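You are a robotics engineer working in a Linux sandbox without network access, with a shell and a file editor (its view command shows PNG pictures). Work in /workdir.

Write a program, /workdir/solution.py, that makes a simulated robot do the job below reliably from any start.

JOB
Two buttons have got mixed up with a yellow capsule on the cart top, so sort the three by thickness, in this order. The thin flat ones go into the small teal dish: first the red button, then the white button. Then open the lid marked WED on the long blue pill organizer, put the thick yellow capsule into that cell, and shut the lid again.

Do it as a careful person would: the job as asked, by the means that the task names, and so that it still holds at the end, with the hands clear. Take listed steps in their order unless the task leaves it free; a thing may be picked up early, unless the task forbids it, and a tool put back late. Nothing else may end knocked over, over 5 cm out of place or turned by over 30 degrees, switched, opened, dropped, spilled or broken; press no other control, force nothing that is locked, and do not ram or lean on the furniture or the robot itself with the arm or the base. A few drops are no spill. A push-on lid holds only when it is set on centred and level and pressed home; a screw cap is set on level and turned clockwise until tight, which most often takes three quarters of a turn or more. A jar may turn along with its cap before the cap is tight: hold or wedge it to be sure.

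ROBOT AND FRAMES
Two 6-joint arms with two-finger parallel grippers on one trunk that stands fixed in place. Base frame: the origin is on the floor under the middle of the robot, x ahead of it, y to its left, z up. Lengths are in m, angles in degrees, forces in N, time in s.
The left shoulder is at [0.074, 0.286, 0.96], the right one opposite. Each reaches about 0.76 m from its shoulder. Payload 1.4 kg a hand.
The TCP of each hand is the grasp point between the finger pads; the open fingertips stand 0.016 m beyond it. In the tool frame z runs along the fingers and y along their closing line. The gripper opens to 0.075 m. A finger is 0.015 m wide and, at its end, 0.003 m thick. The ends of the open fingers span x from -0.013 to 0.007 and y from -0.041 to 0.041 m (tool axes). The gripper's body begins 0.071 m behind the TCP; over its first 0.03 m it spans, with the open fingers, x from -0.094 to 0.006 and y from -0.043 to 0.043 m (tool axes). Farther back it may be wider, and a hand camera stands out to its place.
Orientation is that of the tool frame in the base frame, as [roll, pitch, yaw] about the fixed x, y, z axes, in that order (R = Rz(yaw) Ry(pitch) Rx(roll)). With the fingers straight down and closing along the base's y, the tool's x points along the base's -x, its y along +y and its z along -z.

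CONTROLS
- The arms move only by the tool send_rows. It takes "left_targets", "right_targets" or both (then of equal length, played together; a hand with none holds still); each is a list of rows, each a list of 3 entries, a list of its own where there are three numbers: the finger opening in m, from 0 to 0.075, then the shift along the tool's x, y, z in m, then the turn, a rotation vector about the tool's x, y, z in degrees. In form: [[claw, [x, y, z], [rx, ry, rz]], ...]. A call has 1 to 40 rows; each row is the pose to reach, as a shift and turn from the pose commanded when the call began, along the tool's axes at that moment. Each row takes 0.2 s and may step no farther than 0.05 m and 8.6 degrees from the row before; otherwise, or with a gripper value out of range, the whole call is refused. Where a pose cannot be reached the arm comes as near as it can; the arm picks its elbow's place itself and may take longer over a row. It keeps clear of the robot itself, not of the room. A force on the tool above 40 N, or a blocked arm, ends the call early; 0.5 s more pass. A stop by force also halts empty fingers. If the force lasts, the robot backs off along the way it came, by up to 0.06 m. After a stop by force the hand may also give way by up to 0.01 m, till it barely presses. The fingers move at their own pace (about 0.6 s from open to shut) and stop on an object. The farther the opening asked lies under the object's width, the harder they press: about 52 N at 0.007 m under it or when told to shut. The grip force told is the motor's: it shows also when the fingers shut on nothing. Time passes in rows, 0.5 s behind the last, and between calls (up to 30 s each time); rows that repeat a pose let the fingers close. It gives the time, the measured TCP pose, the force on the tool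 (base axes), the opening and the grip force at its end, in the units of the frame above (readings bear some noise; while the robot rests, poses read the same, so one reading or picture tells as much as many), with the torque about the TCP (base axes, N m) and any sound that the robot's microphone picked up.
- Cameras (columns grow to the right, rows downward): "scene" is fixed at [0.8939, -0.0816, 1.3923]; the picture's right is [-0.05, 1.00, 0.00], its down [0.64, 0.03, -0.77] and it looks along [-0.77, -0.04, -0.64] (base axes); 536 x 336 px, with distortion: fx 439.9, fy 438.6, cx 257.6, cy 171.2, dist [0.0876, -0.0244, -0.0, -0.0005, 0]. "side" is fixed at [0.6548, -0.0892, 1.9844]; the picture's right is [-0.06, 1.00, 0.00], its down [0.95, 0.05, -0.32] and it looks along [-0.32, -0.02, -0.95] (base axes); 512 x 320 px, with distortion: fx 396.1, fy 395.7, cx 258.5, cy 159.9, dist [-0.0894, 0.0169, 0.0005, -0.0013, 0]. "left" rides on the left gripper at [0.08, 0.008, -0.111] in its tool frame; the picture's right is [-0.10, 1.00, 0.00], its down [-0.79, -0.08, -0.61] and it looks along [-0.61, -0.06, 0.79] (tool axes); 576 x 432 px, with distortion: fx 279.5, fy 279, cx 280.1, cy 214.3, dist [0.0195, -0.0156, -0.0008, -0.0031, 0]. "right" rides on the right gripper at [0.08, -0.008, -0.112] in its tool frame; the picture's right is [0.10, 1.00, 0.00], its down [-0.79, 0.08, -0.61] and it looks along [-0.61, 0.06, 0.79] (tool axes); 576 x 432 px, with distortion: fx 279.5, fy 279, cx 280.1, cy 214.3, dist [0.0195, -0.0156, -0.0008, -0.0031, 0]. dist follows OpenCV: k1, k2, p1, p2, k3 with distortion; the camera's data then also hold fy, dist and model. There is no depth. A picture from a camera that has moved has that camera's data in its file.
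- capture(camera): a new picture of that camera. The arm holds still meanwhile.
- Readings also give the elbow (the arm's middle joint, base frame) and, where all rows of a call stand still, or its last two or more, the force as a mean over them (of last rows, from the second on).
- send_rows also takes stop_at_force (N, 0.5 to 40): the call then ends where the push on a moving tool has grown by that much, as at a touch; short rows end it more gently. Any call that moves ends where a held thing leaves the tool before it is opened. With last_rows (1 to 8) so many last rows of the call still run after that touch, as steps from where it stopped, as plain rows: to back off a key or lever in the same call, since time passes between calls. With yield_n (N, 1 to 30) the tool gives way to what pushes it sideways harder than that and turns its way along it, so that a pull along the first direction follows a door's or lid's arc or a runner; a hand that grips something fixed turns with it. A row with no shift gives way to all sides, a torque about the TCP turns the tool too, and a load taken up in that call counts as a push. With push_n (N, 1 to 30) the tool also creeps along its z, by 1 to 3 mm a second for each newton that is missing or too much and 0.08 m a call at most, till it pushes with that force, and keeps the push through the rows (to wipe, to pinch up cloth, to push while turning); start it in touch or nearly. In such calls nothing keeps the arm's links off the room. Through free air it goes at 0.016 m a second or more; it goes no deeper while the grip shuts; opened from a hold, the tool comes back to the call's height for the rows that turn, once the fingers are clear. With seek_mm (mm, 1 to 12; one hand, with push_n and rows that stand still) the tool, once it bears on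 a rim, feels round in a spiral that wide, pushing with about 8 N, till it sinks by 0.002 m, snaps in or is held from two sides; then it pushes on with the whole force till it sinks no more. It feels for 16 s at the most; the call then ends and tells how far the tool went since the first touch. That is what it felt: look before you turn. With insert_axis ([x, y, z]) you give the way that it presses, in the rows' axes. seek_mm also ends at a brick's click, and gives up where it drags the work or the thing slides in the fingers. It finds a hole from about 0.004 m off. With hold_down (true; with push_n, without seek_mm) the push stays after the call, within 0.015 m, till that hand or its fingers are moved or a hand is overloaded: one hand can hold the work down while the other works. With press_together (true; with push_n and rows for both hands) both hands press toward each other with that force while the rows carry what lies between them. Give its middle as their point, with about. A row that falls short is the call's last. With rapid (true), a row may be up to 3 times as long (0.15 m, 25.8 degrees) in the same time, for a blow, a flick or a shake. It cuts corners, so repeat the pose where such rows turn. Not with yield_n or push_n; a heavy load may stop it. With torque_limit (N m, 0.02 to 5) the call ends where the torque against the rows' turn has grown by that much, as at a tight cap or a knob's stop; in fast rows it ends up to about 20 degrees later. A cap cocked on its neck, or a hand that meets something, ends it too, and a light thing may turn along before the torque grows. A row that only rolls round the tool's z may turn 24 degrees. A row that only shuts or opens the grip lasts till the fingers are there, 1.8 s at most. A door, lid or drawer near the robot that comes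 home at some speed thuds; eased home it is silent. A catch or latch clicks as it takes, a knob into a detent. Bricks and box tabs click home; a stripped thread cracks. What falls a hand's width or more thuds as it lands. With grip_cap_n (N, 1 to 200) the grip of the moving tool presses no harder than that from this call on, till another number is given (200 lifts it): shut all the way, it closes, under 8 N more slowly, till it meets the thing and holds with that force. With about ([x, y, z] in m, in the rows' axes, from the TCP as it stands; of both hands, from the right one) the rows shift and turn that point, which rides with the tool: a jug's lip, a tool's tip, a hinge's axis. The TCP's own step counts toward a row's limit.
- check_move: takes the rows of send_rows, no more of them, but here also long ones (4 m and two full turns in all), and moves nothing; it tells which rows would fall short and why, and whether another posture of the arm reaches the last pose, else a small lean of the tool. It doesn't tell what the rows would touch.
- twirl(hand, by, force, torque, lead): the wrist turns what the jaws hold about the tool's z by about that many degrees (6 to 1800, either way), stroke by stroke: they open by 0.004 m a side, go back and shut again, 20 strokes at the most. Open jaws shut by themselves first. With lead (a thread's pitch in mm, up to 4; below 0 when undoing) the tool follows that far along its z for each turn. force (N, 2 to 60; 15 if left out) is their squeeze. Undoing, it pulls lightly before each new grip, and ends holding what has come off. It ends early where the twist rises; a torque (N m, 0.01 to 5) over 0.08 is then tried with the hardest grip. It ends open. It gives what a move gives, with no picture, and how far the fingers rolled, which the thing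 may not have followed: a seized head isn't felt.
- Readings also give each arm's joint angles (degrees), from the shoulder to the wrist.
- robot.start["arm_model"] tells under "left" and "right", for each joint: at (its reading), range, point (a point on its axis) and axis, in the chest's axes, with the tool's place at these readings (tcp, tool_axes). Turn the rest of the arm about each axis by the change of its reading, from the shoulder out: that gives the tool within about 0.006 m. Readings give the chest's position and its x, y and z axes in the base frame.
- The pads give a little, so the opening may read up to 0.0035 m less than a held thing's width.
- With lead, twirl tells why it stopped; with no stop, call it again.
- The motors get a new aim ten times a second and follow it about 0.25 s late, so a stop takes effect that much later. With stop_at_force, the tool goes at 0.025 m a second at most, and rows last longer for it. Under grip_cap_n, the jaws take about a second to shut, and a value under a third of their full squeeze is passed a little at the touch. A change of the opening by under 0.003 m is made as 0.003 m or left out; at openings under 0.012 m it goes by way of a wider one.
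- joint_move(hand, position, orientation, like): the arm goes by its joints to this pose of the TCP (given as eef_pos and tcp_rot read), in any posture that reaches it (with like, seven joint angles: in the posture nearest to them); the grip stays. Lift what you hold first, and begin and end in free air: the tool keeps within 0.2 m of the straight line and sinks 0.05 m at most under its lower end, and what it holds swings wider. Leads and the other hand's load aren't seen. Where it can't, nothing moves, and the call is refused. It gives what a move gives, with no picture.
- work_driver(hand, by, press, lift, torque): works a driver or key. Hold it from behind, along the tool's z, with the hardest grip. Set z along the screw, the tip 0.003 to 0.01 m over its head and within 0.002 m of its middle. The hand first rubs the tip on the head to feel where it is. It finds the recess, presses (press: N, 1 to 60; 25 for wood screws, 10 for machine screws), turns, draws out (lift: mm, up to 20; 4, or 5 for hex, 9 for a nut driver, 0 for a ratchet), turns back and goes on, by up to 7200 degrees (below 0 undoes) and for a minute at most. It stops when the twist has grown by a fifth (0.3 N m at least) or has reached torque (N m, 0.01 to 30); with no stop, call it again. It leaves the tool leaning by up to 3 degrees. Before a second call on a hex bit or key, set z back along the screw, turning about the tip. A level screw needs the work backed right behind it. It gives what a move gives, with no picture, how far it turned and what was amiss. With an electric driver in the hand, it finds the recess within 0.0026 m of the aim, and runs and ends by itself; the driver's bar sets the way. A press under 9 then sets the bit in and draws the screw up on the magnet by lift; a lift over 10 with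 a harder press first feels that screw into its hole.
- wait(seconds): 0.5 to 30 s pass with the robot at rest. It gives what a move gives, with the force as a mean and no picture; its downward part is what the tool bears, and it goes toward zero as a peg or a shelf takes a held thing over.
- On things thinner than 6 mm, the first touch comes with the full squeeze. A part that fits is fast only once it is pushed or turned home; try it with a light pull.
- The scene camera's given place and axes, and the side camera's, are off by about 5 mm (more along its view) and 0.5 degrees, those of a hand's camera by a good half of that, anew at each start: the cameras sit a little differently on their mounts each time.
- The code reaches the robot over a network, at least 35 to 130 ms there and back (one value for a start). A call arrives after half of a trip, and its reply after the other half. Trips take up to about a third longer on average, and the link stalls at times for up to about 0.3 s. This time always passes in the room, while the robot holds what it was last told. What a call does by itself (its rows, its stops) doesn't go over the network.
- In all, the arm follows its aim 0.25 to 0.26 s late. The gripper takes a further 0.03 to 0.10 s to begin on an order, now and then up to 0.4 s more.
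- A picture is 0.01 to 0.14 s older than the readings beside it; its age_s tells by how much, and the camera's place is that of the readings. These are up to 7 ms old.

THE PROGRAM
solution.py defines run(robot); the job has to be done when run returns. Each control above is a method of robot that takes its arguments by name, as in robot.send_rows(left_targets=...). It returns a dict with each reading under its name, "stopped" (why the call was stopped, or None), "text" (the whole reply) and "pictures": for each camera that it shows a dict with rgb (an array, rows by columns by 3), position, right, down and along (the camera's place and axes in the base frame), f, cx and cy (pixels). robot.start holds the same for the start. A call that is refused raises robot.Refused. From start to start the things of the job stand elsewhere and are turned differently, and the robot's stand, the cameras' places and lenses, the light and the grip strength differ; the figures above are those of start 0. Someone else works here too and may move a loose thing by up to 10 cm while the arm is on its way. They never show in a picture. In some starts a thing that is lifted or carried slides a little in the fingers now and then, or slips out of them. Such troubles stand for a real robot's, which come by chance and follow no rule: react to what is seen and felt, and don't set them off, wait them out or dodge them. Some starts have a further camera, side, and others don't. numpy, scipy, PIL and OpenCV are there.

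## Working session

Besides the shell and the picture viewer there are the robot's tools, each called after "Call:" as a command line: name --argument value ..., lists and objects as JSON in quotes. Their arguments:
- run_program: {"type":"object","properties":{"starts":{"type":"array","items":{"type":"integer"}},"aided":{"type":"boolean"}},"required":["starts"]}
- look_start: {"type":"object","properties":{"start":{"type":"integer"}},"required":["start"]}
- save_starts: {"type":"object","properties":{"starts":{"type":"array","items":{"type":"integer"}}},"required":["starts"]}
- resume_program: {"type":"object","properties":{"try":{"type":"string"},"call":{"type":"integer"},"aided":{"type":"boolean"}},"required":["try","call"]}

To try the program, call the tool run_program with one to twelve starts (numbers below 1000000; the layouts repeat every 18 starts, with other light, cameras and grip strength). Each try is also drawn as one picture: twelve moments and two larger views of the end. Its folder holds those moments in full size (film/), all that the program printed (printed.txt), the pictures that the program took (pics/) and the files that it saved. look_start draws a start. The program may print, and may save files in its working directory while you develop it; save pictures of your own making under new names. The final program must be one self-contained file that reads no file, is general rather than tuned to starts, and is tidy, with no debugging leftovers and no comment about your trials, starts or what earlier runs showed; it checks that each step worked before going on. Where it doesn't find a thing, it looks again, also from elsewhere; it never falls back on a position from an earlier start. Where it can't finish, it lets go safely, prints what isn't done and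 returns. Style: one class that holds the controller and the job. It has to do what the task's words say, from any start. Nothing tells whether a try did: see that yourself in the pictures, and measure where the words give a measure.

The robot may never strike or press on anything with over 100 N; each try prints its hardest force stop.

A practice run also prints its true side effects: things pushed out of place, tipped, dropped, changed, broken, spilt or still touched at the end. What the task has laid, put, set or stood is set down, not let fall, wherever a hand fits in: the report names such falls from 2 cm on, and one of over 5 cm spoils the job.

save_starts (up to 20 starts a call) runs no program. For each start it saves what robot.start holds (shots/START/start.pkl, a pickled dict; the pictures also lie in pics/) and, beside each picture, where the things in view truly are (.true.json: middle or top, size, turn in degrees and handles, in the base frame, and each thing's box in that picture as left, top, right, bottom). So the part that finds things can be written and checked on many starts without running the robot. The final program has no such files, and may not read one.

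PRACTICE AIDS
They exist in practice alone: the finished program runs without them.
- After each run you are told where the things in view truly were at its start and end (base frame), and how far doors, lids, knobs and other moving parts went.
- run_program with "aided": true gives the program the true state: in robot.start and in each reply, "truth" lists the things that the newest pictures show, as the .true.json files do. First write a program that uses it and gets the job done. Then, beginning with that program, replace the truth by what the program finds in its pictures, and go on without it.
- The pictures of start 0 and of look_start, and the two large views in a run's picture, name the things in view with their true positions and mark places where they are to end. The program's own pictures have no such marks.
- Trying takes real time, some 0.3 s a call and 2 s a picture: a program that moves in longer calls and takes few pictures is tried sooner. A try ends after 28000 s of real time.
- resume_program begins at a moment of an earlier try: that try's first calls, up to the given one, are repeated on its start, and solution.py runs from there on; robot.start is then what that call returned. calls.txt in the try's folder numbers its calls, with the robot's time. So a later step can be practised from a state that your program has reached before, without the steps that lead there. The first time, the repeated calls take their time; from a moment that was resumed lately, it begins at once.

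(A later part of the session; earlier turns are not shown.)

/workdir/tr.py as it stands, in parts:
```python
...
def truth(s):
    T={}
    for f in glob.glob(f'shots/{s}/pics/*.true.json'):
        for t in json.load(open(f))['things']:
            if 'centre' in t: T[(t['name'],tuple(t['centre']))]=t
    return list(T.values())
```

```bash
cd /workdir && cat src/e_job.py exp/e10.py src/dev.py
```

```text
    # ---- Looking about ----

    def park(self, hand):
        if not self.arms[hand].parked:
            side = SIDE[hand]
            self.travel(hand, tip_pose(np.array([0.26, side * 0.28, self.top + 0.15]), hand_axes(-side * 15, 14)), 0.12)
            self.arms[hand].parked = True

    def use(self, hand):
        """Let one hand work, with the other out of its way and its own camera calibrated."""
        self.park(HANDS[hand == "left"])
        self.hand, self.arms[hand].parked = hand, False
        for ahead in (0.01, 0.03, -0.09):
            if not self.arms[hand].calibrated and ORGANIZER in self.things:
                if hand not in self.aligned:
                    self.look_down(self.on_organizer([-0.05, 0, 0]))
                self.grip(hand, OPEN)
                self.look_down(self.on_organizer([ahead, -0.06 * (hand == "right"), 0]), 0.07, 25)

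    def look_down(self, spot, height=0.12, lean=10):
        """Look at the cart top from over a spot, as nearly as the working hand may go there."""
        hand = self.hand
        y = min(spot[1], 0.11 if hand == "right" else max(self.free_to - 0.12, 0.0))
        point = np.array([max(spot[0] - 0.02, 0.33), max(y, -0.11) if hand == "left" else y, self.top + height])
        view = self.choose(hand, [
            SimpleNamespace(gap=self.arms[hand].gap, pose=tip_pose(point, hand_axes(heading, lean + more)),
                            cost=0.3 * more + 0.1 * abs(heading))
            for heading, more in product((0, -20 * SIDE[hand]), range(0, 41, 5))], spare=5)
        if view:
            self.travel(hand, view.pose, 0.07)
        return self.look(hand)

    def search(self, name):
        """Look for a thing where it last was, then all over the cart top."""
        middle = self.things.get(ORGANIZER, [0.47, 0.0])[:2]
        spots = [self.things[name]] if name in self.things else []
        spots += [np.add(middle, step) for step in
                  ((-0.06, -0.1), (-0.06, 0.07), (0.05, -0.12), (-0.09, -0.22), (0.06, 0.04), (-0.12, -0.02))]
        if not any(name in self.look_down(spot).found for spot in spots):
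            raise RuntimeError(f"the {name} is nowhere to be seen")

    def survey(self):
        pictures = self.robot.start["pictures"]
        for _ in range(2):
            self.measure_top(self.make_view("scene", pictures["scene"]))
        self.measure(self.make_view("scene", pictures["scene"]), ())
        self.use("right")
        for name in (ORGANIZER, DISH):
            if name not in self.things:
                self.search(name)

    # ---- Picking and placing ----

    def holds(self, name):
        low, high = (0.004, 0.022) if name == CAPSULE else (0.015, 0.029)
        return low < self.reading[self.hand + "_finger_gap"] < high and self.reading[self.hand + "_grasp_force"] > 3

    def touch_down(self, pose):
        """Lower the fingertips till they bear lightly on what lies under this pose."""
        depth = 0.003
        for _ in range(3):
            self.glide(self.hand, [shifted(pose, -depth * UP)], 0.03, touching=True)
            short = self.pose(self.hand)[0][2] - pose[0][2] - 0.005 * abs(pose[1][2, 0])
            if short < 0.001:
                return
            depth += short

    def pick_up(self, name):
        """One attempt to take a small thing. Gives the grasp if the thing is held."""
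        self.search(name)
        grasps = [grasp for hand in HANDS if (grasp := self.plan_grasp(hand, name))]
        if not grasps:
            raise RuntimeError(f"the {name} can't be reached")
        planned = self.things[name].copy()
        grasp = max(grasps, key=lambda g: g.merit + 3 * (g.hand == self.hand)
                    - 150 * max(-SIDE[g.hand] * planned[1] - 0.12, 0))
        hand = grasp.hand
        self.use(hand)

        def over(height):
            place = self.things[name]
            return tip_pose(np.r_[place[:2], self.floor_under(name, place) + height], grasp.pose[1])

        self.grip(hand, grasp.gap)
        self.travel(hand, over(0.045))
        for height in (0.02, 0.01):
            found = self.look(hand, SMALL if height > 0.01 else [name]).found
            turned = abs((self.things[name][2] - planned[2] + 90) % 180 - 90) * (name == CAPSULE)
            if name not in found or np.hypot(*(self.things[name] - planned)[:2]) > 0.012 or turned > 20:
                return None
            self.settle(hand, over(height), 0.003 if height > 0.01 else 0.001)
        self.touch_down(over(0.0))
        self.look(hand, [name]); print('   AT TOUCH', (self.tip(hand) - over(0)[0] - over(0)[1] @ TIP) * 1000)
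        self.grip(hand, 0.0, 10.0 if name == CAPSULE else 25.0)
        if self.holds(name):
            self.glide(hand, [over(0.036)], 0.05)
        if self.holds(name):
            del self.things[name]
            return grasp
        self.release(grasp.gap)
        return None

    def release(self, gap):
        self.grip(self.hand, gap)
        self.glide(self.hand, [shifted(self.pose(self.hand), 0.04 * UP)], 0.05)

    def carry(self, name, goal, via):
        """Take the held thing low over the cart top to a pose, by way of a point of the organizer's frame."""
        if via is not None:
            self.travel(self.hand, tip_pose(self.on_organizer(via), self.pose(self.hand)[1]), 0.034)
        return self.holds(name) and self.travel(self.hand, goal, 0.034) and self.holds(name)

    def put_in_dish(self, name, grasp):
        """Set the held button down in the dish, going round the organizer's end."""
        hand = grasp.hand
        x, y, _ = (self.tip(hand) - self.on_organizer(np.zeros(3))) @ turn("z", self.things[ORGANIZER][2])
        via = [x, -BODY[1] - 0.025, 0.036] if y > -BODY[1] else None
        seen = False
        for _ in range(6):
            drop = self.plan_drop(grasp)
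            if not drop:
                raise RuntimeError("the dish can't be reached")
            hover = shifted(drop.pose, 0.03 * UP)
            if seen and np.linalg.norm(self.pose(hand)[0] - hover[0]) < 0.007:
                break
            if not self.carry(name, hover, via):
                return
            seen, via = DISH in self.look(hand, [other for other in (RED, WHITE) if other != name]).found, None
            if not seen:
                self.look("scene", ())
        else:
            raise RuntimeError("the dish is nowhere to be seen")
        self.settle(hand, shifted(drop.pose, 0.01 * UP), 0.002)
        self.touch_down(drop.pose)
        self.things[name] = np.r_[self.tip(hand)[:2], 0.0]
        self.release(drop.gap)

    def sort_button(self, name):
        for _ in range(6):
            grasp = self.pick_up(name)
            if grasp:
                self.put_in_dish(name, grasp)
                self.search(name)
                if self.in_dish(self.things[name]):
                    return
        raise RuntimeError(f"the {name} couldn't be moved")

    # ---- The lid ----

    def hold_organizer(self):
        """Set the right hand's shut fingers on the next lid, near the organizer's front wall."""
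        hold = self.plan_on_organizer("right", [-0.018, self.cell_y - 0.042, LID_TOP], 0.0, [
            (heading, lean, 0, 0.1 * abs(heading - 85) + 0.3 * abs(lean - 38))
            for heading, lean in product(range(65, 96, 5), (30, 34, 38))], spare=12)
        if not hold:
            raise RuntimeError("the organizer can't be held")
        self.arms["right"].parked = False
        self.grip("right", 0.0)
        self.travel("right", shifted(hold.pose, 0.03 * UP), 0.07)
        if not self.glance("right"):
            return False
        self.settle("right", shifted(hold.pose, 0.012 * UP), 0.002)
        self.glide("right", [hold.pose], 0.02, touching=True)
        return self.bear("right", -8 * UP) and self.bear("right", -14 * UP)

    def undo_catch(self):
        """Hook a finger of the left hand under the lid's lip and lift till the catch gives."""
        gap = 0.05
        finger = TIP + [0, gap / 2, 0]
        hook = self.plan_on_organizer("left", [-0.028, self.cell_y - 0.004, 0.018], gap, [
            (heading, lean, -90, 0.15 * abs(heading + 5) + 0.4 * abs(lean - 68))
            for heading, lean in product(range(-30, 6, 5), range(54, 71, 2))], spare=10, tip=finger)
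        if not hook:
            raise RuntimeError("the lid can't be reached")

        def at(x, z, y=-0.004):
            return tip_pose(self.on_organizer([x, self.cell_y + y, z]), hook.pose[1], finger)

        self.grip("left", gap, 200.0)
        self.travel("left", at(-0.1, 0.055, 0.015), 0.08)
        if not self.hold_organizer():
            return False
        self.look("left", ())
        self.settle("left", at(-0.05, 0.024), 0.003)
        if not self.glance("left"):
            return False
        self.settle("left", at(-0.044, 0.018))
        self.glide("left", [at(-0.028, 0.0145)], 0.02, touching=True)
        self.glance("left"); print('   AT HOOK', (self.tip("left", finger) - self.on_organizer(np.zeros(3))) * 1000)
        way, held = turn("z", self.things[ORGANIZER][2]) @ [0.2, 0, 1], 14.0
        for force in np.arange(2.0, 27.0, 1.5):
            if 1.5 * force + 4 > held and held < 36:
                held = min(held + 5, 36.0)
                self.bear("right", -held * UP)
            self.bear("left", force * way)
            if self.tip("left", finger)[2] > self.top + BODY[2] + 0.008 + 0.0004 * force:
                print('   RELEASE at', force)
                return True
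        return False
def hold(c):
    h = c.plan_on_organizer("right", [-0.012, -0.078, LID_TOP], 0.0, [
        (heading, lean, 0, 0.1 * abs(heading - 75) + 0.3 * abs(lean - 34))
        for heading, lean in product(range(55, 96, 5), (26, 30, 34, 38))], spare=12)
    c.arms["right"].parked = False
    c.grip("right", 0.0)
    c.travel("right", shifted(h.pose, 0.035 * UP), 0.07)
    c.glance("right")
    c.settle("right", shifted(h.pose, 0.012 * UP), 0.002)
    c.glide("right", [shifted(h.pose, 0.003 * UP)], 0.02, touching=True)
    return c.bear("right", -8 * UP) and c.bear("right", -16 * UP)
def lid(c, h, lean, roll):
    axes = hand_axes(h, lean, roll)
    def at(x, y, z, tip=TIP):
        return tip_pose(c.on_organizer([x, y, z]), turn('z', c.things[ORGANIZER][2]) @ axes, tip)
    show = lambda s: print(s, (c.tip('left') - c.on_organizer(np.zeros(3))) * 1000, c.reading['left_finger_gap'], c.reading['left_grasp_force'], c.reading['left_force'], c.reading['right_force'], c.state())
    y0 = -0.024
    print('SPARE', c.reach('left', at(-0.025, y0, 0.025)), c.clearance(at(-0.025, y0, 0.025), 0.026, [ORGANIZER]))
    c.grip("left", 0.026, 200.0)
    c.travel("left", at(-0.075, -0.055, 0.065), 0.06)
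    hold(c)
    c.look("left", ())
    c.settle("left", at(-0.055, y0, 0.035), 0.003)
    c.settle("left", at(-0.046, y0, 0.025), 0.001)
    c.glide("left", [at(-0.0245, y0, 0.025)], 0.02, touching=True); show('IN')
    c.robot.capture(camera='left')
    for f in (4, 10, 16, 25):
        c.grip('left', 0.0, f); show(f'PINCH {f}')
    c.robot.capture(camera='left'); c.robot.capture(camera='scene')
    gap = 0.026
    c.grip('left', gap, 200); show('OPEN')
    finger = TIP + [0, gap / 2, 0]
    c.glide('left', [at(-0.030, -0.005, 0.017, finger)], 0.03, touching=True); show('SHIFT')
    for a in (12, 30, 50, 70, 90, 105):
        r = 0.053
        c.glide('left', [at(HINGE_X - r * np.cos(np.radians(a)), -0.004, HINGE_Z + r * np.sin(np.radians(a)), finger)], 0.03, touching=True)
        show(f'ARC {a}')
        if a in (12, 50, 105): c.robot.capture(camera='left')
    c.glide('left', [at(-0.06, 0, 0.09, finger)], 0.05); show('BACK')
    c.lid_angle = 105
    c.bear('right', -3 * UP)
    c.glide('right', [shifted(c.pose('right'), np.array([0, -0.01, 0.05]))], 0.05); show('FREE')
    c.park('right')
    c.look_down(c.on_organizer([-0.02, 0, 0])); c.look('scene', ())
def shut(c):
    c.grip('left', 0.0, 200)
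    o = c.plan_on_organizer('left', [0.062, 0, 0.07], 0.0, [(0, l, 0, .3 * abs(l - 10)) for l in range(10, 51, 2)])
    at = lambda x, z: tip_pose(c.on_organizer([x, 0, z]), o.pose[1])
    show = lambda s: print(s, (c.tip('left') - c.on_organizer(np.zeros(3))) * 1000, c.reading['left_force'], c.state())
    c.travel('left', at(0.075, 0.11), 0.11)
    c.look('left', ())
    c.glide('left', [at(0.07, 0.068)], 0.04); show('BEHIND')
    for a in (90, 60, 30, 12):
        r = 0.045
        c.glide('left', [at(HINGE_X - r * np.cos(np.radians(a)), HINGE_Z + 0.004 + r * np.sin(np.radians(a)))], 0.03, touching=True); show(f'DOWN {a}')
    c.glide('left', [at(-0.016, 0.028)], 0.02, touching=True); show('ON')
    for f in range(4, 30, 3):
        c.bear('left', -f * UP)
        if c.true('wednesday lid')[0]['now'] < 0.3: break
    c.bear('left', -3 * UP)
    c.glide('left', [at(-0.016, 0.08)], 0.04); show('END')
    c.lid_angle = 0
    c.look_down(c.on_organizer([-0.02, 0, 0]))
def job(c):
    c.survey()
    c.use('left')
    c.search(ORGANIZER)
    lid(c, -3, 65, -69)
    shut(c)

import pickle, time
np.set_printoptions(precision=1, suppress=True, linewidth=200)
KEY = {RED: 'button', WHITE: 'button', CAPSULE: 'capsule', DISH: 'dish', ORGANIZER: 'organizer'}
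def rays_px(v,r): return cv2.projectPoints(np.c_[r,np.ones(len(r))],np.zeros(3),np.zeros(3),v.matrix,v.dist)[0].reshape(-1,2)
def overlay(c,v,sc=2,gamma=0.7,title=''):
    im=(255*(np.clip(v.rgb,0,255)/255)**gamma).astype(np.uint8)[:,:,::-1]
    im=cv2.resize(im,None,fx=sc,fy=sc,interpolation=cv2.INTER_CUBIC)
    P=lambda px:np.round(((px+.5)*sc-.5)*16).astype(np.int32)
    for n,p in c.things.items():
        for s in c.solids(n,p,c.floor_under(n,p)):
            h=silhouette(s,v.position,v.axes)
            if np.abs(h).max()<1.7: cv2.polylines(im,[P(rays_px(v,h))],True,(0,255,0) if n in v.found else (255,255,255),1,cv2.LINE_AA,4)
    R=[f.seen[0] for f in v.found.values()]+list(getattr(v,'tipdebug',[0,0,[]])[2])
    if v.camera in HANDS:
        a=c.arms[v.camera]
        for s in finger_solids(c.reading[v.camera+'_finger_gap'],FINGER[:2]):
            cv2.polylines(im,[P(rays_px(v,silhouette(s,a.camera_place,a.camera_axes)))],True,(255,255,0),1,cv2.LINE_AA,4)
    for r in R:
        for p in P(rays_px(v,r)): cv2.circle(im,tuple(map(int,p)),14,(255,0,255),-1,cv2.LINE_AA,4)
    cv2.putText(im,title,(4,40),0,1,(0,255,255),2)
    return im

class Spy:
    def __init__(s, robot):
        s.r, s.start, s.Refused, s.n, s.truth = robot, robot.start, robot.Refused, 0, robot.start.get('truth') or []
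        s.keys = set()
    def __getattr__(s, k):
        def f(**kw):
            s.n += 1
            o = getattr(s.r, k)(**kw)
            s.truth = o.get('truth') or s.truth
            extra = [l for l in o['text'].split('\n') if l and not l.startswith(('left', 'right', 'time_s', 'chest')) or 'reach' in l]
            if k != 'capture' and (extra or o['stopped']): print(f'   #{s.n} |', o['stopped'], extra)
            s.keys |= set(o)
            return o
        return f

class Dev(PillSorter):
    def __init__(self, robot):
        self.shots, self.moves = [], []
        super().__init__(Spy(robot))
    def true(self, key):
        return [t for t in self.robot.truth if t['name'].endswith(key)]
    def state(self):
        o, l = self.true('organizer'), self.true('wednesday lid')
        others = [(t['name'].split()[-2], t['now']) for t in self.true('day lid') if 'wednes' not in t['name'] and abs(t['now']) > 0.5]
        return f"org {[(t['centre'], t['yaw'], t['tilt']) for t in o]} lid {[t['now'] for t in l]} {others or ''}"
    def make_view(self, camera, picture):
        v = super().make_view(camera, picture); v.picture = picture
        return v
    def measure(self, view, *a, **k):
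        import copy
        before = copy.deepcopy({k: v for k, v in self.__dict__.items() if k not in ('robot', 'shots', 'reading', 'moves')})
        before['reading'] = {k: v for k, v in self.reading.items() if k not in ('pictures', 'truth')}
        v = super().measure(view, *a, **k)
        n = self.robot.n
        self.shots.append((n, v.camera, v.picture, before, self.robot.truth, a))
        line = f'#{n} look {v.camera} err {self.error[v.camera]} {"A" if v.anchored else ""}'
        off = np.zeros(2)
        o = self.true('organizer')
        if o and ORGANIZER in self.things: off = (self.things[ORGANIZER][:2] - o[0]['centre'][:2]) * 1000
        for name in v.found:
            T = self.true(KEY[name]); line += f' {name[:3]}'
            if T:
                t = min(T, key=lambda t: np.hypot(*(self.things[name][:2] - t['centre'][:2])))
                line += f"{(self.things[name][:2] - t['centre'][:2]) * 1000 - off * (name != ORGANIZER)}"
            else: line += f'{self.things[name] * [1000, 1000, 1]}'
        if hasattr(v, 'tipdebug'): line += f' tips {v.tipdebug[0]} {self.arms[v.camera].calibrated}'
        print(line)
        cv2.imwrite(f'o{n:03d}_{v.camera}.jpg', overlay(self, v, title=f'{n} {v.camera}'))
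        return v
    def align(self, view):
        import copy
        before = copy.deepcopy({k: v for k, v in self.__dict__.items() if k not in ('robot', 'shots', 'reading', 'moves')})
        before['reading'] = {k: v for k, v in self.reading.items() if k not in ('pictures', 'truth')}
        ok = super().align(view); n = self.robot.n
        self.shots.append((n, view.camera, view.picture, before, self.robot.truth, 'align'))
        d = getattr(view, 'aligndebug', None)
        print(f'#{n} glance {view.camera} {ok} err {self.error[view.camera]}', d and (len(d[0][0]), round(d[1], 2), d[2]))
        if d: view.found = {ORGANIZER: SimpleNamespace(seen=d[0])}
        cv2.imwrite(f'o{n:03d}_{view.camera}.jpg', overlay(self, view, title=f'{n} {view.camera}'))
        return ok
    def choose(self, hand, options, *a, **k):
        b = super().choose(hand, options, *a, **k)
        print('   plan', hand, b and {k: (round(float(v), 3) if np.isscalar(v) and not isinstance(v, str) else v) for k, v in vars(b).items() if k not in ('pose', 'hand', 'cost')})
        return b
    def bear(self, hand, force):
        ok = super().bear(hand, force)
        print(f"#{self.robot.n} bear {hand} {force} F {self.reading[hand+'_force']} tip {(self.tip(hand)-self.on_organizer(np.zeros(3)))*1000}", self.state())
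        return ok
    def glide(self, hand, poses, *a, **k):
        ok = super().glide(hand, poses, *a, **k)
        p, R = self.pose(hand)
        print(f"#{self.robot.n} t={self.reading['time_s']} {hand} tip to {(poses[-1][0]+poses[-1][1]@TIP-self.top*UP)*1000} miss {(p-poses[-1][0])*1000} {np.linalg.norm(to_vector(R@poses[-1][1].T)):.1f}deg F {self.reading[hand+'_force']} {'' if ok else 'NOT OK'}")
        return ok
    def send(self, hand, aims, **k):
        ok = super().send(hand, aims, **k)
        q = self.joint_angles(hand); qa = self.inverse(hand, self.arms[hand].aim, q)
        J = self.forward(hand, q)[2]
        self.moves.append((self.robot.n, hand, qa, q, np.array(self.reading[hand+'_joint angles']), np.r_[self.reading[hand+'_force'], self.reading[hand+'_ft_torque']], J, self.arms[hand].rising.copy()))
        return ok
    def grip(self, hand, *a, **k):
        r = super().grip(hand, *a, **k)
        print(f"#{self.robot.n} {hand} grip {a} -> {self.reading[hand+'_finger_gap']} {self.reading[hand+'_grasp_force']}")
        return r
    def dump(self):
        pickle.dump((self.robot.start, self.shots, self.moves), open('shots.pkl', 'wb'))
def run(robot):
    c = Dev(robot)
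    try: job(c)
    finally:
        c.dump(); print('KEYS', [k for k in c.robot.keys if not k.startswith(('left','right','chest'))], 'calls', c.robot.n, 'cpu', round(time.process_time()))
```

```bash
cd /workdir; cat rp.py m.py t4.py tr.py; ls runs | tail -5; ls shots | wc -l
```

```text
# rp.py run:n ... replays looks offline with the current vision code -> view/a.png ; run:all prints all
import sys,glob,copy
src=''.join(open(f).read() for f in ['src/a_head.py','src/a_init.py','src/b_vision.py','src/c_motion.py']+sorted(glob.glob('src/[de]_*.py'))+['src/dev.py'])
exec(src)
from mont import mont
_c={}
def load(run):
    d=glob.glob(f'runs/{int(run):03d}_*')[0]
    if d not in _c: _c[d]=pickle.load(open(d+'/shots.pkl','rb'))
    return _c[d]
def restore(run,n):
    S,shots,M=load(run)
    n,cam,pic,before,truth,args=[s for s in shots if s[0]==int(n)][-1]
    c=PillSorter(SimpleNamespace(start=S)); c.__dict__.update(copy.deepcopy(before))
    return c,c.make_view(cam,pic),truth,args
def report(c,v,truth):
    line=f'{v.camera} err {c.error[v.camera]} {"A" if v.anchored else ""}'
    tr=lambda k:[t for t in truth if t['name'].endswith(k)]
    off=(c.things[ORGANIZER][:2]-tr('organizer')[0]['centre'][:2])*1000 if tr('organizer') else 0
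    for name in v.found:
        T=tr(KEY[name]); line+=' '+name[:3]
        if T:
            t=min(T,key=lambda t:np.hypot(*(c.things[name][:2]-t['centre'][:2])))
            line+=f"{(c.things[name][:2]-t['centre'][:2])*1000-off*(name!=ORGANIZER)}"
    return line
if __name__=='__main__':
    ims=[]
    for a in sys.argv[1:]:
        run,n=a.split(':')
        for k in ([s[0] for s in load(run)[1]] if n=='all' else n.split(',')):
            c,v,truth,args=restore(run,k)
            if args=='align': ok=c.align(v); v.found={}; print(run,k,'align',ok,v.error,getattr(v,'aligndebug',[0,0])[1])
            else: c.measure(v,*args); print(run,k,report(c,v,truth))
            if n!='all':
                for x in getattr(v,'debug',[]): print('    ',x[0],x[1]*[1000,1000,1],np.round(x[2:],2).tolist())
                ims.append(cv2.resize(overlay(c,v,title=f'{run}:{k}'),None,fx=.65,fy=.65,interpolation=cv2.INTER_AREA))
    if ims: cv2.imwrite('view/a.png',mont(ims,2))
import sys,cv2,glob,os
from mont import mont
# usage: m.py out cols scale files...
out,cols,sc=sys.argv[1],int(sys.argv[2]),float(sys.argv[3])
ims=[]
for f in sys.argv[4:]:
    crop=None
    if ':' in f: f,c=f.split(':'); crop=list(map(int,c.split(',')))
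    im=cv2.imread(f)
    if crop: im=im[crop[1]:crop[3],crop[0]:crop[2]]
    im=cv2.resize(im,None,fx=sc,fy=sc,interpolation=cv2.INTER_CUBIC if sc>1 else cv2.INTER_AREA)
    g=float(os.environ.get('G',1))
    if g!=1: im=(255*(im/255.)**g).astype('uint8')
    cv2.putText(im,os.path.basename(f)[:-4],(4,16),0,0.55,(0,255,255),1)
    ims.append(im)
cv2.imwrite(out,mont(ims,cols))
__name__='x'
exec(open('tv.py').read().replace("open('src/b_vision.py').read()","open('src/b_vision.py').read()+open('src/c_motion.py').read()+open('src/d_plan.py').read()"))
def f(o): return 'NONE' if not o else f"h{o.choice[0] if hasattr(o,'choice') else getattr(o,'heading',0):.0f} l{o.choice[1] if hasattr(o,'choice') else getattr(o,'lean',0)} g{o.gap*1000:.0f} r{o.room*1000:.0f} s{o.left_over:.0f} m{o.merit:.0f}"
for s in range(18):
    d=pickle.load(open(f'shots/{s}/start.pkl','rb')); T=truth(s)
    c=PillSorter(SimpleNamespace(start=d)); c.top=0.8
    g=lambda k:[np.r_[t['centre'][:2],t['yaw']] for t in T if t['name'].endswith(k)]
    c.things={ORGANIZER:g('organizer')[0]*[1,1,0],DISH:g('dish')[0],RED:g('button')[0],WHITE:g('button')[1],CAPSULE:g('capsule')[0]}
    c.free_to=g('bracket')[0][1]-0.094 if 0 else [t for t in T if 'bracket' in t['name']][0]['centre'][1]-0.094
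    t0=time.time(); line=f'{s} y{c.things[ORGANIZER][1]}'
    for n in (RED,WHITE):
        o=c.plan_grasp('right',n); del c.things[n]; p=c.plan_drop(o); c.things[n]=p.pose[0]+p.pose[1]@TIP
        line+=f' | {f(o)} > r{p.room*1000:.0f} s{p.left_over:.0f} m{p.merit:.0f}'
    line+=' | cap '+f(c.plan_grasp('left',CAPSULE))+' / '+f(c.plan_grasp('right',CAPSULE))
    line+='\n     hold '+f(c.plan_on_organizer('right',[-0.018,-0.042,LID_TOP],0,[(h,l,0,.1*abs(h-85)+.3*abs(l-38)) for h in range(60,101,5) for l in (30,34,38,42)],spare=12))
    gap=0.05
    line+=' | hook '+f(c.plan_on_organizer('left',[-0.028,-0.004,0.02],gap,[(h,l,-90,.15*abs(h+5)+.4*abs(l-68)) for h in range(-30,11,5) for l in range(52,73,2)],spare=10,tip=TIP+[0,gap/2,0]))
    line+=' | cell '+f(c.plan_on_organizer('left',[0,0,0.01],0.01,[(0,l,0,.3*abs(l-18)) for l in range(10,41,2)]))
    line+=' | close '+f(c.plan_on_organizer('left',[0.062,0,0.07],0.0,[(0,l,0,.3*abs(l-10)) for l in range(10,51,2)]))
    print(line,f'{time.time()-t0:.1f}s',flush=True)
import json,glob
def truth(s):
    T={}
    for f in glob.glob(f'shots/{s}/pics/*.true.json'):
        for t in json.load(open(f))['things']:
            if 'centre' in t: T[(t['name'],tuple(t['centre']))]=t
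    return list(T.values())
013_start9
014_start9
015_start9
016_start9
017_start9
58
```

```bash
cd /workdir && cat > t7.py <<'EOF'
from tr import truth
import numpy as np
for s in range(18):
    T=truth(s)
    g=lambda k:[t for t in T if t['name'].endswith(k)]
    o=g('organizer')[0]; oc=np.array(o['centre'][:2])
    line=f"{s:2d} org {oc} yaw {o['yaw']}"
    for k in ('button','capsule','dish'):
        for t in g(k):
            line+=f" | {k[:3]} {np.round((np.array(t['centre'][:2])-oc)*1000).astype(int)}"+(f" y{t['yaw']:.0f}" if k=='capsule' else '')
    print(line)
print(sorted({t['name'] for s in range(18) for t in truth(s)}))
EOF
python3 t7.py; tail -60 runs/017_start9/printed.txt | cut -c1-260
```

```text
 0 org [ 0.47  -0.027] yaw -90.0 | but [-114  -92] | but [ -91 -180] | cap [-90  66] y160 | dis [   0 -190]
 1 org [0.47  0.106] yaw -90.0 | but [-77 -71] | but [-114 -219] | cap [-85   3] y-159 | dis [  78 -217]
 2 org [0.47  0.059] yaw -90.0 | but [-112  -51] | but [-74 -85] | cap [-58 -21] y-66 | dis [  60 -233]
 3 org [0.5  0.02] yaw -90.0 | but [-104  -73] | but [-110 -129] | cap [-63 -11] y26 | dis [  16 -215]
 4 org [0.47  0.117] yaw -90.0 | but [-88 -80] | but [ -99 -225] | cap [-79 -31] y164 | dis [  50 -209]
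 5 org [0.47 0.1 ] yaw -90.0 | but [-83 -27] | but [-100 -128] | cap [-106   33] y146 | dis [ -28 -282]
 6 org [0.47  0.197] yaw -90.0 | but [-51 -72] | but [ -58 -112] | cap [-95  76] y-150 | dis [ -48 -225]
 7 org [0.498 0.07 ] yaw -90.0 | but [-122  -61] | but [-105 -143] | cap [-112  110] y166 | dis [   8 -234]
 8 org [0.47  0.113] yaw -90.0 | but [-77  -9] | but [-85 -55] | cap [-81 111] y-31 | dis [ 105 -251]
 9 org [0.426 0.12 ] yaw -90.0 | but [-57 -27] | but [ -62 -206] | cap [-67  58] y-10 | dis [  32 -237]
10 org [0.44 0.07] yaw -90.0 | but [ 52 -68] | but [ -73 -108] | cap [-56  95] y162 | dis [   7 -218]
11 org [0.447 0.07 ] yaw -90.0 | but [-57  34] | but [ -60 -123] | cap [-93  64] y91 | dis [ -42 -230]
12 org [0.478 0.07 ] yaw -90.0 | but [-56  -7] | but [ -72 -113] | cap [-69  75] y-62 | dis [  52 -213]
13 org [0.502 0.12 ] yaw -90.0 | but [-77 -77] | but [-135 -205] | cap [-105  -15] y53 | dis [  -7 -229]
14 org [ 0.47  -0.023] yaw -90.0 | but [-100  -74] | but [ -88 -163] | cap [-90 -21] y-148 | dis [   0 -190]
15 org [0.52  0.103] yaw -90.0 | but [-104  -64] | but [-107 -211] | cap [-64 -22] y-164 | dis [ -17 -234]
16 org [0.52  0.075] yaw -90.0 | but [-62 -35] | but [ -86 -205] | cap [-104   48] y26 | dis [  13 -290]
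17 org [0.449 0.02 ] yaw -90.0 | but [-59 -16] | but [-77 -85] | cap [-55  77] y33 | dis [ 119 -237]
['cart leaf bracket', 'coat button', 'fish oil capsule', 'lid', 'microwave power dial', 'microwave timer', 'morning pill organizer', 'morning pill organizer friday lid', 'morning pill organizer monday lid', 'morning pill organizer saturday lid', 'morning pill organizer sunday lid', 'morning pill organizer thursday lid', 'morning pill organizer tuesday lid', 'morning pill organizer wednesday lid', 'pill dish', 'utensil carousel turntable']
PINCH 10 [-26.1 -27.3  24.9] 0.0145 7.6 [-5.0, 0.9, 0.2] [-3.0, -2.3, 17.8] org [([0.432, 0.12, 0.812], -92.0, 0)] lid [0.1] 
#34 left grip (0.0, 16) -> 0.0141 14.4
PINCH 16 [-25.9 -27.2  25.3] 0.0141 14.4 [-5.0, 1.5, -0.5] [-2.7, -2.4, 17.4] org [([0.432, 0.12, 0.812], -92.0, 0)] lid [0.3] 
#35 left grip (0.0, 25) -> 0.0111 21.0
PINCH 25 [-25.  -26.7  26.1] 0.0111 21.0 [-3.0, 1.7, -0.1] [-1.8, -3.1, 17.2] org [([0.434, 0.12, 0.812], -93.0, 0)] lid [10.0] 
#38 left grip (0.026, 200) -> 0.0261 0.1
OPEN [-25.6 -25.9  23.8] 0.0261 0.1 [-2.3, 1.0, 1.4] [-2.5, -2.3, 17.7] org [([0.434, 0.12, 0.812], -93.0, 0)] lid [10.0] 
#39 t=95.2 left tip to [403.1 109.8  28. ] miss [-0.5 -0.9  0.2] 0.6deg F [0.6, -1.3, -3.1] 
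SHIFT [-25.6 -10.9  28.3] 0.0261 0.0 [0.6, -1.3, -3.1] [-2.0, -2.6, 17.6] org [([0.434, 0.12, 0.812], -93.0, 0)] lid [10.0] 
#40 t=97.4 left tip to [406.8 110.8  47. ] miss [ 0.4 -1.4  1.7] 0.5deg F [-0.2, -0.7, -3.6] 
ARC 12 [-21.1 -10.4  48.8] 0.0261 0.1 [-0.2, -0.7, -3.6] [-2.2, -1.7, 16.7] org [([0.434, 0.12, 0.812], -93.0, 0)] lid [15.7] 
#42 t=99.4 left tip to [412.7 110.7  62.5] miss [ 0.1 -1.7  1.8] 0.4deg F [-0.2, -0.6, -3.6] 
ARC 30 [-15.4 -10.7  64.4] 0.0261 0.0 [-0.2, -0.6, -3.6] [-2.8, -2.4, 17.0] org [([0.434, 0.12, 0.812], -93.0, 0)] lid [30.6] 
#43 t=101.4 left tip to [424.5 110.7  76.6] miss [-1.2 -0.6  0.7] 0.4deg F [-0.6, -0.2, -3.8] 
ARC 50 [-4.9 -9.6 77.4] 0.0261 0.1 [-0.6, -0.2, -3.8] [-1.6, -1.4, 16.9] org [([0.434, 0.12, 0.812], -93.0, 0)] lid [47.8] 
#45 t=103.6 left tip to [440.5 110.7  85.8] miss [ 0.5 -2.   2.8] 0.8deg F [-1.7, -0.7, -1.8] 
ARC 70 [ 12.8 -11.1  88.8] 0.0261 0.0 [-1.7, -0.7, -1.8] [-2.7, -1.8, 17.2] org [([0.434, 0.12, 0.812], -93.0, 0)] lid [70.2] 
#46 t=105.6 left tip to [458.6 110.6  89. ] miss [-1.2 -0.2 -2.1] 0.2deg F [-3.3, 0.6, 0.8] 
ARC 90 [29.2 -9.2 86.9] 0.0261 0.0 [-3.3, 0.6, 0.8] [-2.3, -1.7, 17.0] org [([0.434, 0.12, 0.812], -93.0, 0)] lid [87.7] 
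#47 t=107.6 left tip to [472.3 110.6  87.2] miss [-1.3 -0.8 -1. ] 0.2deg F [-3.3, 0.0, 2.7] 
ARC 105 [42.8 -9.9 86.2] 0.0261 0.1 [-3.3, 0.0, 2.7] [-3.1, -1.9, 16.1] org [([0.434, 0.121, 0.812], -93.0, 0)] lid [103.8] 
#49 t=111.0 left tip to [373.1 114.9 101. ] miss [ 0.9 -0.6  2.2] 0.7deg F [3.5, -1.2, -2.0] 
BACK [-54.2  -5.4 103.3] 0.0261 0.1 [3.5, -1.2, -2.0] [-2.7, -1.7, 17.1] org [([0.434, 0.121, 0.812], -93.0, 0)] lid [103.8] 
#50 bear right [-0. -0. -3.] F [-0.4, 0.4, 7.0] tip [ -5.4 -75.9  29.5] org [([0.435, 0.121, 0.812], -93.0, 0)] lid [103.8] 
#51 t=117.6 right tip to [422.8  33.7  79.5] miss [2.1 1.7 0.5] 0.3deg F [1.3, 1.6, -2.6] 
FREE [-54.5  -5.3 103.1] 0.0261 0.1 [3.4, -1.8, -2.7] [1.3, 1.6, -2.6] org [([0.435, 0.121, 0.812], -93.0, 0)] lid [103.8] 
#52 t=125.1 right tip to [ 260. -280.  150.] miss [0.8 1.7 1.4] 0.7deg F [2.5, 1.8, 1.4] 
   plan left {'gap': 0.026, 'room': 0.083, 'merit': 12.0, 'left_over': 27.129}
#53 t=133.4 left tip to [388.3 119.7 120. ] miss [-2.3 -0.7 -2.4] 0.8deg F [-4.1, 2.3, -1.8] 
#54 look left err [-0.9  4.1 -4.5  2.4  0.3  0.5] A org[1.2 0.8] dis[ 1.1 -1.5] red[ 0.8 -0.5] whi[ 1.3 -1.5] cap[ 0.5 -0.9]
#55 look scene err [-0.3  2.1  5.3 -0.7 -0.4  0.1] A org[2.2 0.5] dis[-0.7 -2.1]
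#56 left grip (0.0, 200) -> 0.0 41.6
   plan left {'gap': 0.0, 'choice': (0, 10), 'room': 0.118, 'merit': 12.0, 'left_over': 23.163}
#57 t=141.7 left tip to [512.1 117.4 110. ] miss [ 0.5 -0.1  4.1] 0.4deg F [-6.7, 1.6, -2.3] 
#58 look left err [-1.4  3.1 -1.1  2.8  0.3  0.4] A org[2.8 1.6]
#59 t=145.0 left tip to [507.7 119.   68. ] miss [-0.3  0.9 -4.7] 0.3deg F [7.3, -3.4, 1.1] 
BEHIND [69.6 -2.5 63.3] [7.3, -3.4, 1.1] org [([0.435, 0.121, 0.812], -93.0, 0)] lid [103.8] 
#60 t=148.0 left tip to [463.2 121.3  74. ] miss [ 0.8 -1.4  1. ] 0.4deg F [6.3, -2.2, 0.9] 
DOWN 90 [26.2 -2.8 75. ] [6.3, -2.2, 0.9] org [([0.435, 0.121, 0.812], -93.0, 0)] lid [84.6] 
#61 t=150.3 left tip to [440.8 122.4  68. ] miss [ 1.5 -0.3  1.5] 0.4deg F [5.7, -1.7, 0.4] 
DOWN 60 [ 4.5 -0.4 69.5] [5.7, -1.7, 0.4] org [([0.435, 0.121, 0.812], -93.0, 0)] lid [55.9] 
#62 t=152.7 left tip to [424.3 123.3  51.5] miss [ 2.2 -0.7  1.3] 0.3deg F [4.8, -1.6, -0.1] 
DOWN 30 [-11.3  -0.   52.8] [4.8, -1.6, -0.1] org [([0.435, 0.121, 0.812], -93.0, 0)] lid [25.3] 
#63 t=154.7 left tip to [419.3 123.5  38.4] miss [ 3.1 -1.9  2.5] 0.4deg F [3.7, -0.6, -0.1] 
DOWN 12 [-15.4  -0.9  40.9] [3.7, -0.6, -0.1] org [([0.435, 0.121, 0.812], -93.0, 0)] lid [8.6] 
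#64 t=156.8 left tip to [421.8 123.4  28. ] miss [ 2.8 -3.   8.1] 1.1deg F [1.5, 0.6, 2.9] 
ON [-12.9  -2.3  36.1] [1.5, 0.6, 2.9] org [([0.435, 0.121, 0.812], -93.0, 0)] lid [3.7] 
#65 bear left [-0. -0. -4.] F [-3.8, 1.9, 2.5] tip [-13.1  -1.9  35.7] org [([0.435, 0.121, 0.812], -93.0, 0)] lid [3.6] 
#66 bear left [-0. -0. -7.] F [1.8, -1.1, 6.4] tip [-13.2  -2.1  35.2] org [([0.435, 0.121, 0.812], -93.0, 0)] lid [3.2] 
#67 bear left [ -0.  -0. -10.] F [1.1, 0.1, 9.6] tip [-13.6  -2.1  34.3] org [([0.435, 0.121, 0.812], -93.0, 0)] lid [2.9] 
#68 bear left [ -0.  -0. -13.] F [-0.8, -0.3, 11.6] tip [-13.3  -1.5  33.4] org [([0.435, 0.121, 0.812], -93.0, 0)] lid [2.7] 
   #69 | None ['heard: click']
#69 bear left [ -0.  -0. -16.] F [2.9, -1.4, 15.9] tip [-13.7  -0.9  31.3] org [([0.435, 0.121, 0.812], -93.0, 0)] lid [-0.0] 
#70 bear left [-0. -0. -3.] F [-3.6, -0.2, 4.7] tip [-12.9  -0.3  33.1] org [([0.435, 0.121, 0.812], -93.0, 0)] lid [-0.0] 
#71 t=168.6 left tip to [421.8 123.4  80. ] miss [-0.3 -0.9 -1.9] 0.5deg F [-0.1, -0.2, -1.6] 
END [-16.3  -0.   78.1] [-0.1, -0.2, -1.6] org [([0.435, 0.121, 0.812], -93.0, 0)] lid [-0.0] 
   plan left {'gap': 0.0, 'room': 0.094, 'merit': 12.0, 'left_over': 28.047}
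#72 t=172.9 left tip to [397.8 123.6 120. ] miss [ 0.5  0.4 -1.1] 0.3deg F [0.7, 0.1, -1.4] 
#73 look left err [ 0.   5.  -5.1  2.4  0.3  0.6] A org[1.6 0.4] dis[-0.  -2.2] red[ 0.6 -0.2] whi[ 0.1 -1.7] cap[ 0.3 -0.4]
KEYS ['pictures', 'taken', 'truth', 'heard', 'text', 'stopped', 'time_s'] calls 73 cpu 10
```

View /workdir/start0/pics/000_scene.png

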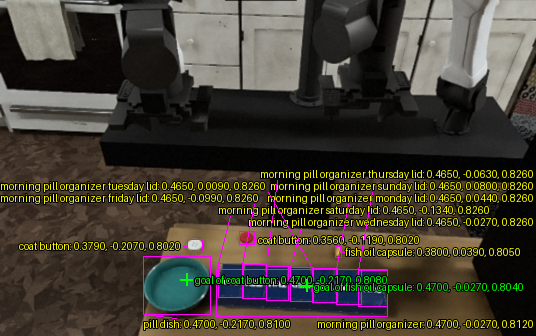

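```bash
cd /workdir && ls runs; for d in runs/*_start1; do echo $d; grep -v '^   plan' $d/printed.txt | cut -c1-170 | sed -n 14,48p; done; grep -n 'plan' runs/*_start1/printed.txt | tail -8 | cut -c1-250
```

```text
002_start0
003_start0
006_start0
007_start0
008_start0
009_start0
010_start1
011_start1
012_start1
012_start3
012_start6
012_start9
013_start6
013_start9
014_start9
015_start9
016_start9
017_start9
runs/010_start1
runs/011_start1
#13 look right err [ 1.  12.4 -5.7  1.3 -3.1 -1. ] org[5.8 3.9] dis[0.3 1.8] red[ 1.1 -0.1]
#14 t=31.2 right tip to [399.9  38.8  10. ] miss [-0.1 -0.7  0. ] 0.2deg F [-1.1, -0.7, 1.5] 
#15 t=33.0 right tip to [399.9  38.8  -3. ] miss [1.1 0.8 4.8] 0.3deg F [1.6, 2.0, 3.6] 
#16 look right err [ 1.2 12.2 -5.5  1.2 -3.1 -1.1] org[5.6 4.1]
   AT TOUCH [1.3 0.6 2.1]
#17 right grip (0.0, 25.0) -> 0.0237 22.5
#18 t=37.5 right tip to [399.9  38.8  36. ] miss [-0.2 -1.4 -0.8] 0.6deg F [0.4, 0.2, -2.3] 
#19 t=41.6 right tip to [400.1 -41.4  36. ] miss [1.2 1.9 2.4] 0.4deg F [5.0, 3.6, 0.7] 
#20 t=45.7 right tip to [ 539.1 -105.3   36. ] miss [ -3.9  -2.1 -15.7] 2.1deg F [9.8, 4.0, -1.1] 
#21 look right err [ 3.4 10.   9.1  4.2 -4.2 -1.1] org[-2.1  7.1]
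#22 look scene err [-2.2  1.9 -3.4  0.1  0.1 -0. ] org[3.3 6.8] dis[ 1.5 -1.8]
#23 t=50.6 right tip to [ 537.8 -106.    36. ] miss [ 1.5 -1.7  4. ] 0.8deg F [2.1, 1.0, -0.8] 
#24 look right err [-1.4  7.2 -0.4  2.3 -3.6 -0.5] org[ 7.4 14.1] dis[ 3.1 -8.5]
#25 t=52.8 right tip to [ 543.5 -105.4   16. ] miss [-2.6  1.7  8.4] 1.8deg F [-9.1, -3.6, -1.7] 
#26 t=54.2 right tip to [ 543.5 -105.4   16. ] miss [-5.8 -1.  -2. ] 0.4deg F [4.0, 1.5, 0.9] 
#27 t=55.6 right tip to [ 543.5 -105.4   16. ] miss [-4.6 -1.3 -1.8] 0.3deg F [-0.1, -0.2, -0.1] 
#28 t=57.0 right tip to [ 543.5 -105.4   16. ] miss [-2.1 -0.3 -1.1] 0.6deg F [-1.7, -0.5, 0.6] 
#29 t=58.8 right tip to [ 543.5 -105.4    3. ] miss [-2.7 -0.6  8.8] 0.5deg F [-4.7, -1.7, 7.6] 
#30 t=60.6 right tip to [ 543.5 -105.4   -1.8] miss [-1.   0.5 11.9] 0.8deg F [-1.7, -0.4, 7.8] 
#31 t=62.4 right tip to [ 543.5 -105.4   -4.9] miss [ 5.1  2.6 15.7] 2.1deg F [-1.5, -0.9, 8.6] 
#32 right grip (0.034,) -> 0.0336 0.1
#33 t=66.1 right tip to [ 549.6 -103.5   50.9] miss [-26.6 -11.5  -9.9] 4.9deg F [1.2, 0.3, -0.6] 
#34 t=70.6 right tip to [ 529.1 -102.5  120. ] miss [-3.4 -1.   0.7] 0.6deg F [-6.8, -4.2, -3.9] 
#35 look right err [ 3.7  9.7  3.   1.8 -2.4 -0.4] org[ 6.5 11.6] dis[ 3.6 -4.8] red[ 3.3 -3.8]
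#36 t=75.4 right tip to [ 343.8 -113.4  120. ] miss [2.2 0.7 2.3] 1.1deg F [3.7, 2.0, 0.6] 
#37 look right err [ 6.5 10.6  0.5  0.7 -2.5 -0.7] org[4.6 7. ] dis[ 2.  -0.8] red[ 5.4 -0.7] whi[ 4.7 -2.8] cap[ 0.8 -1.5]
#38 right grip (0.046,) -> 0.0458 0.0
#39 t=81.8 right tip to [ 365.4 -108.7   45. ] miss [ -8.6  -2.4 -19.4] 4.1deg F [-0.4, -0.1, 1.9] 
#40 look right err [ 5.4 10.6 -0.6  0.9 -2.3 -0.3] org[5.8 7.1]
#41 t=87.0 right tip to [ 345.4 -108.7  120. ] miss [16.9  6.8 13.9] 3.9deg F [0.2, 0.1, -1.4] 
#42 look right err [ 6.8 10.7 -0.3  0.8 -2.5 -0.7] org[4.7 6.9] dis[ 1.8 -0.6] red[ 5.3 -0.7] whi[ 4.9 -2.6] cap[ 0.5 -1.1]
#43 right grip (0.046,) -> 0.0458 0.1
#44 t=93.4 right tip to [ 365.6 -108.8   45. ] miss [-2.   3.   0.3] 0.8deg F [-0.4, 0.7, 1.9] 
#45 look right err [ 5.3 10.4 -0.2  0.8 -2.5 -0.5] org[ 5.4 10.7] dis[ 1.3 -6. ] whi[ 4.7 -7.2]
#46 t=95.8 right tip to [ 366.1 -109.5   20. ] miss [-0.5 -0.1 -0.6] 0.2deg F [-0.1, 0.2, 1.4] 
runs/012_start1
#13 look right err [ 1.  12.4 -5.8  1.2 -3.1 -1. ] A org[5.6 4.2] dis[0.9 0.9] red[ 1.2 -0.9]
#14 t=39.3 right tip to [364.8 -27.6 120. ] miss [2.2 1.4 4.1] 1.1deg F [2.3, 3.4, 0.0] 
#15 look right err [ 1.7 12.2 -3.   1.  -2.6 -1.2] A org[5.  4.2] red[ 1.3 -1.4] whi[ 1.3 -2.3] cap[0.2 0.4]
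#16 right grip (0.046,) -> 0.0461 0.0
#17 t=45.8 right tip to [384.3 -28.1  45. ] miss [-2.6  0.8 -1. ] 0.8deg F [-0.6, 0.8, 1.3] 
#18 look right err [ 1.1 11.7 -1.8  1.  -2.4 -1.3] A org[5.7 4.7] red[ 0.7 -1.6] whi[ 0.6 -3.4] cap[-0.6  0.1]
#19 t=48.6 right tip to [384.4 -27.8  20. ] miss [ 1.4 -0.3 -0.7] 0.2deg F [-0.3, 0.2, 1.4] 
#20 look right err [ 0.8 10.9 -1.   1.  -2.1 -1.3] A org[6.  5.1] red[ 0.4 -1.6]
#21 t=50.8 right tip to [384.4 -27.4  10. ] miss [-0.3 -1.   0.7] 0.3deg F [0.0, -0.9, 1.9] 
#22 t=52.4 right tip to [384.4 -27.4  10. ] miss [ 1.2  0.3 -1.7] 0.3deg F [-1.6, -2.1, 1.1] 
#23 t=54.0 right tip to [384.4 -27.4  10. ] miss [-1.  -0.7 -1. ] 0.3deg F [0.1, 0.0, -1.9] 
#24 t=55.6 right tip to [384.4 -27.4  10. ] miss [-0.  -0.6  0.1] 0.2deg F [0.4, 0.9, -1.5] 
#25 t=57.6 right tip to [384.4 -27.4  -3. ] miss [0.4 0.  8.3] 0.3deg F [-1.7, -1.2, 6.2] 
#26 t=59.6 right tip to [384.4 -27.4  -7.3] miss [ 0.3  0.  12.5] 0.3deg F [0.2, -0.2, 7.0] 
#27 t=61.6 right tip to [384.4 -27.4 -11.4] miss [ 0.4 -0.1 16.5] 0.3deg F [1.0, 0.5, 9.8] 
#28 look right err [ 0.7 10.4 -0.6  1.1 -2.1 -1.3] A org[5.9 5.5] red[ 0.7 -1.8]
   AT TOUCH [ 0.1 -0.6  5.5]
#29 right grip (0.0, 25.0) -> 0.0237 25.7
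#30 t=66.6 right tip to [384.6 -27.3  36. ] miss [ 0.6 -1.4 -1.3] 0.3deg F [0.7, -0.1, -1.6] 
#31 t=72.2 right tip to [ 539.5 -105.8   36. ] miss [1.8 1.2 6.2] 0.7deg F [2.9, 1.7, 0.8] 
#32 look right err [-0.5  8.9  1.   2.1 -2.4 -0.7] A org[ 6.6 12.4] dis[ 0.5 -8. ]
#33 t=77.4 right tip to [ 540.6 -110.5   36. ] miss [-1.2 -1.6 -4.2] 0.6deg F [-2.5, 0.1, 0.7] 
#34 look right err [-0.2  8.3 -3.1  2.2 -2.7 -0.7] A org[ 6.8 11.6] dis[-0.2 -5.7]
#35 t=82.9 right tip to [ 539.6 -105.1   36. ] miss [-3.  -0.4 -6.3] 0.9deg F [6.0, 1.9, 0.5] 
#36 look right err [ 1.1  9.   0.1  2.1 -3.1 -1.1] A org[ 6.3 11.3] dis[-0.7 -5.8]
#37 t=88.3 right tip to [ 539.2 -109.4   36. ] miss [-1.2 -0.  -4.5] 0.7deg F [5.2, 2.2, 0.3] 
#38 look right err [-0.3 10.1 -5.1  0.5 -3.4 -1.2] A org[6.2 7.7] dis[ 1.1 -0.9]
#39 t=94.5 right tip to [ 540.3 -104.1   36. ] miss [-4.8 -3.8 -7. ] 1.2deg F [-2.8, -1.3, -2.6] 
#40 look right err [ 1.   9.9 -0.5  2.2 -3.4 -1.2] A org[ 6.3 12.8] dis[-1.  -5.3]
#41 t=99.7 right tip to [ 525.2 -107.5   36. ] miss [ 6.5  1.3 12.1] 2.7deg F [-6.5, -2.9, -0.3] 
#42 look right err [ 1.   9.6 -1.3  2.5 -3.1 -1. ] A org[ 6.3 12.8] dis[-1.  -4.9]
KEYS ['text', 'time_s', 'stopped', 'truth', 'taken', 'pictures'] calls 42 cpu 15
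Traceback (most recent call last):
runs/012_start1/printed.txt:23:   plan left {'gap': 0.046, 'heading': 0.0, 'lean': 12.0, 'room': 0.029, 'merit': 12.0, 'left_over': 39.28}
runs/012_start1/printed.txt:24:   plan right {'gap': 0.046, 'heading': 0.0, 'lean': 12.0, 'room': 0.029, 'merit': 12.0, 'left_over': 43.456}
runs/012_start1/printed.txt:41:   plan right {'gap': 0.034, 'offset': array([-0.,  0.,  0.]), 'room': 0.008, 'merit': 7.876, 'left_over': 9.243}
runs/012_start1/printed.txt:44:   plan right {'gap': 0.034, 'offset': array([-0., -0.,  0.]), 'room': 0.008, 'merit': 5.832, 'left_over': 6.255}
runs/012_start1/printed.txt:47:   plan right {'gap': 0.034, 'offset': array([-0.,  0.,  0.]), 'room': 0.006, 'merit': 3.76, 'left_over': 29.025}
runs/012_start1/printed.txt:50:   plan right {'gap': 0.034, 'offset': array([-0., -0.,  0.]), 'room': 0.008, 'merit': 5.158, 'left_over': 5.581}
runs/012_start1/printed.txt:53:   plan right {'gap': 0.034, 'offset': array([-0.,  0.,  0.]), 'room': 0.006, 'merit': 3.76, 'left_over': 28.396}
runs/012_start1/printed.txt:56:   plan right {'gap': 0.034, 'offset': array([-0.,  0.,  0.]), 'room': 0.008, 'merit': 7.876, 'left_over': 15.477}
```

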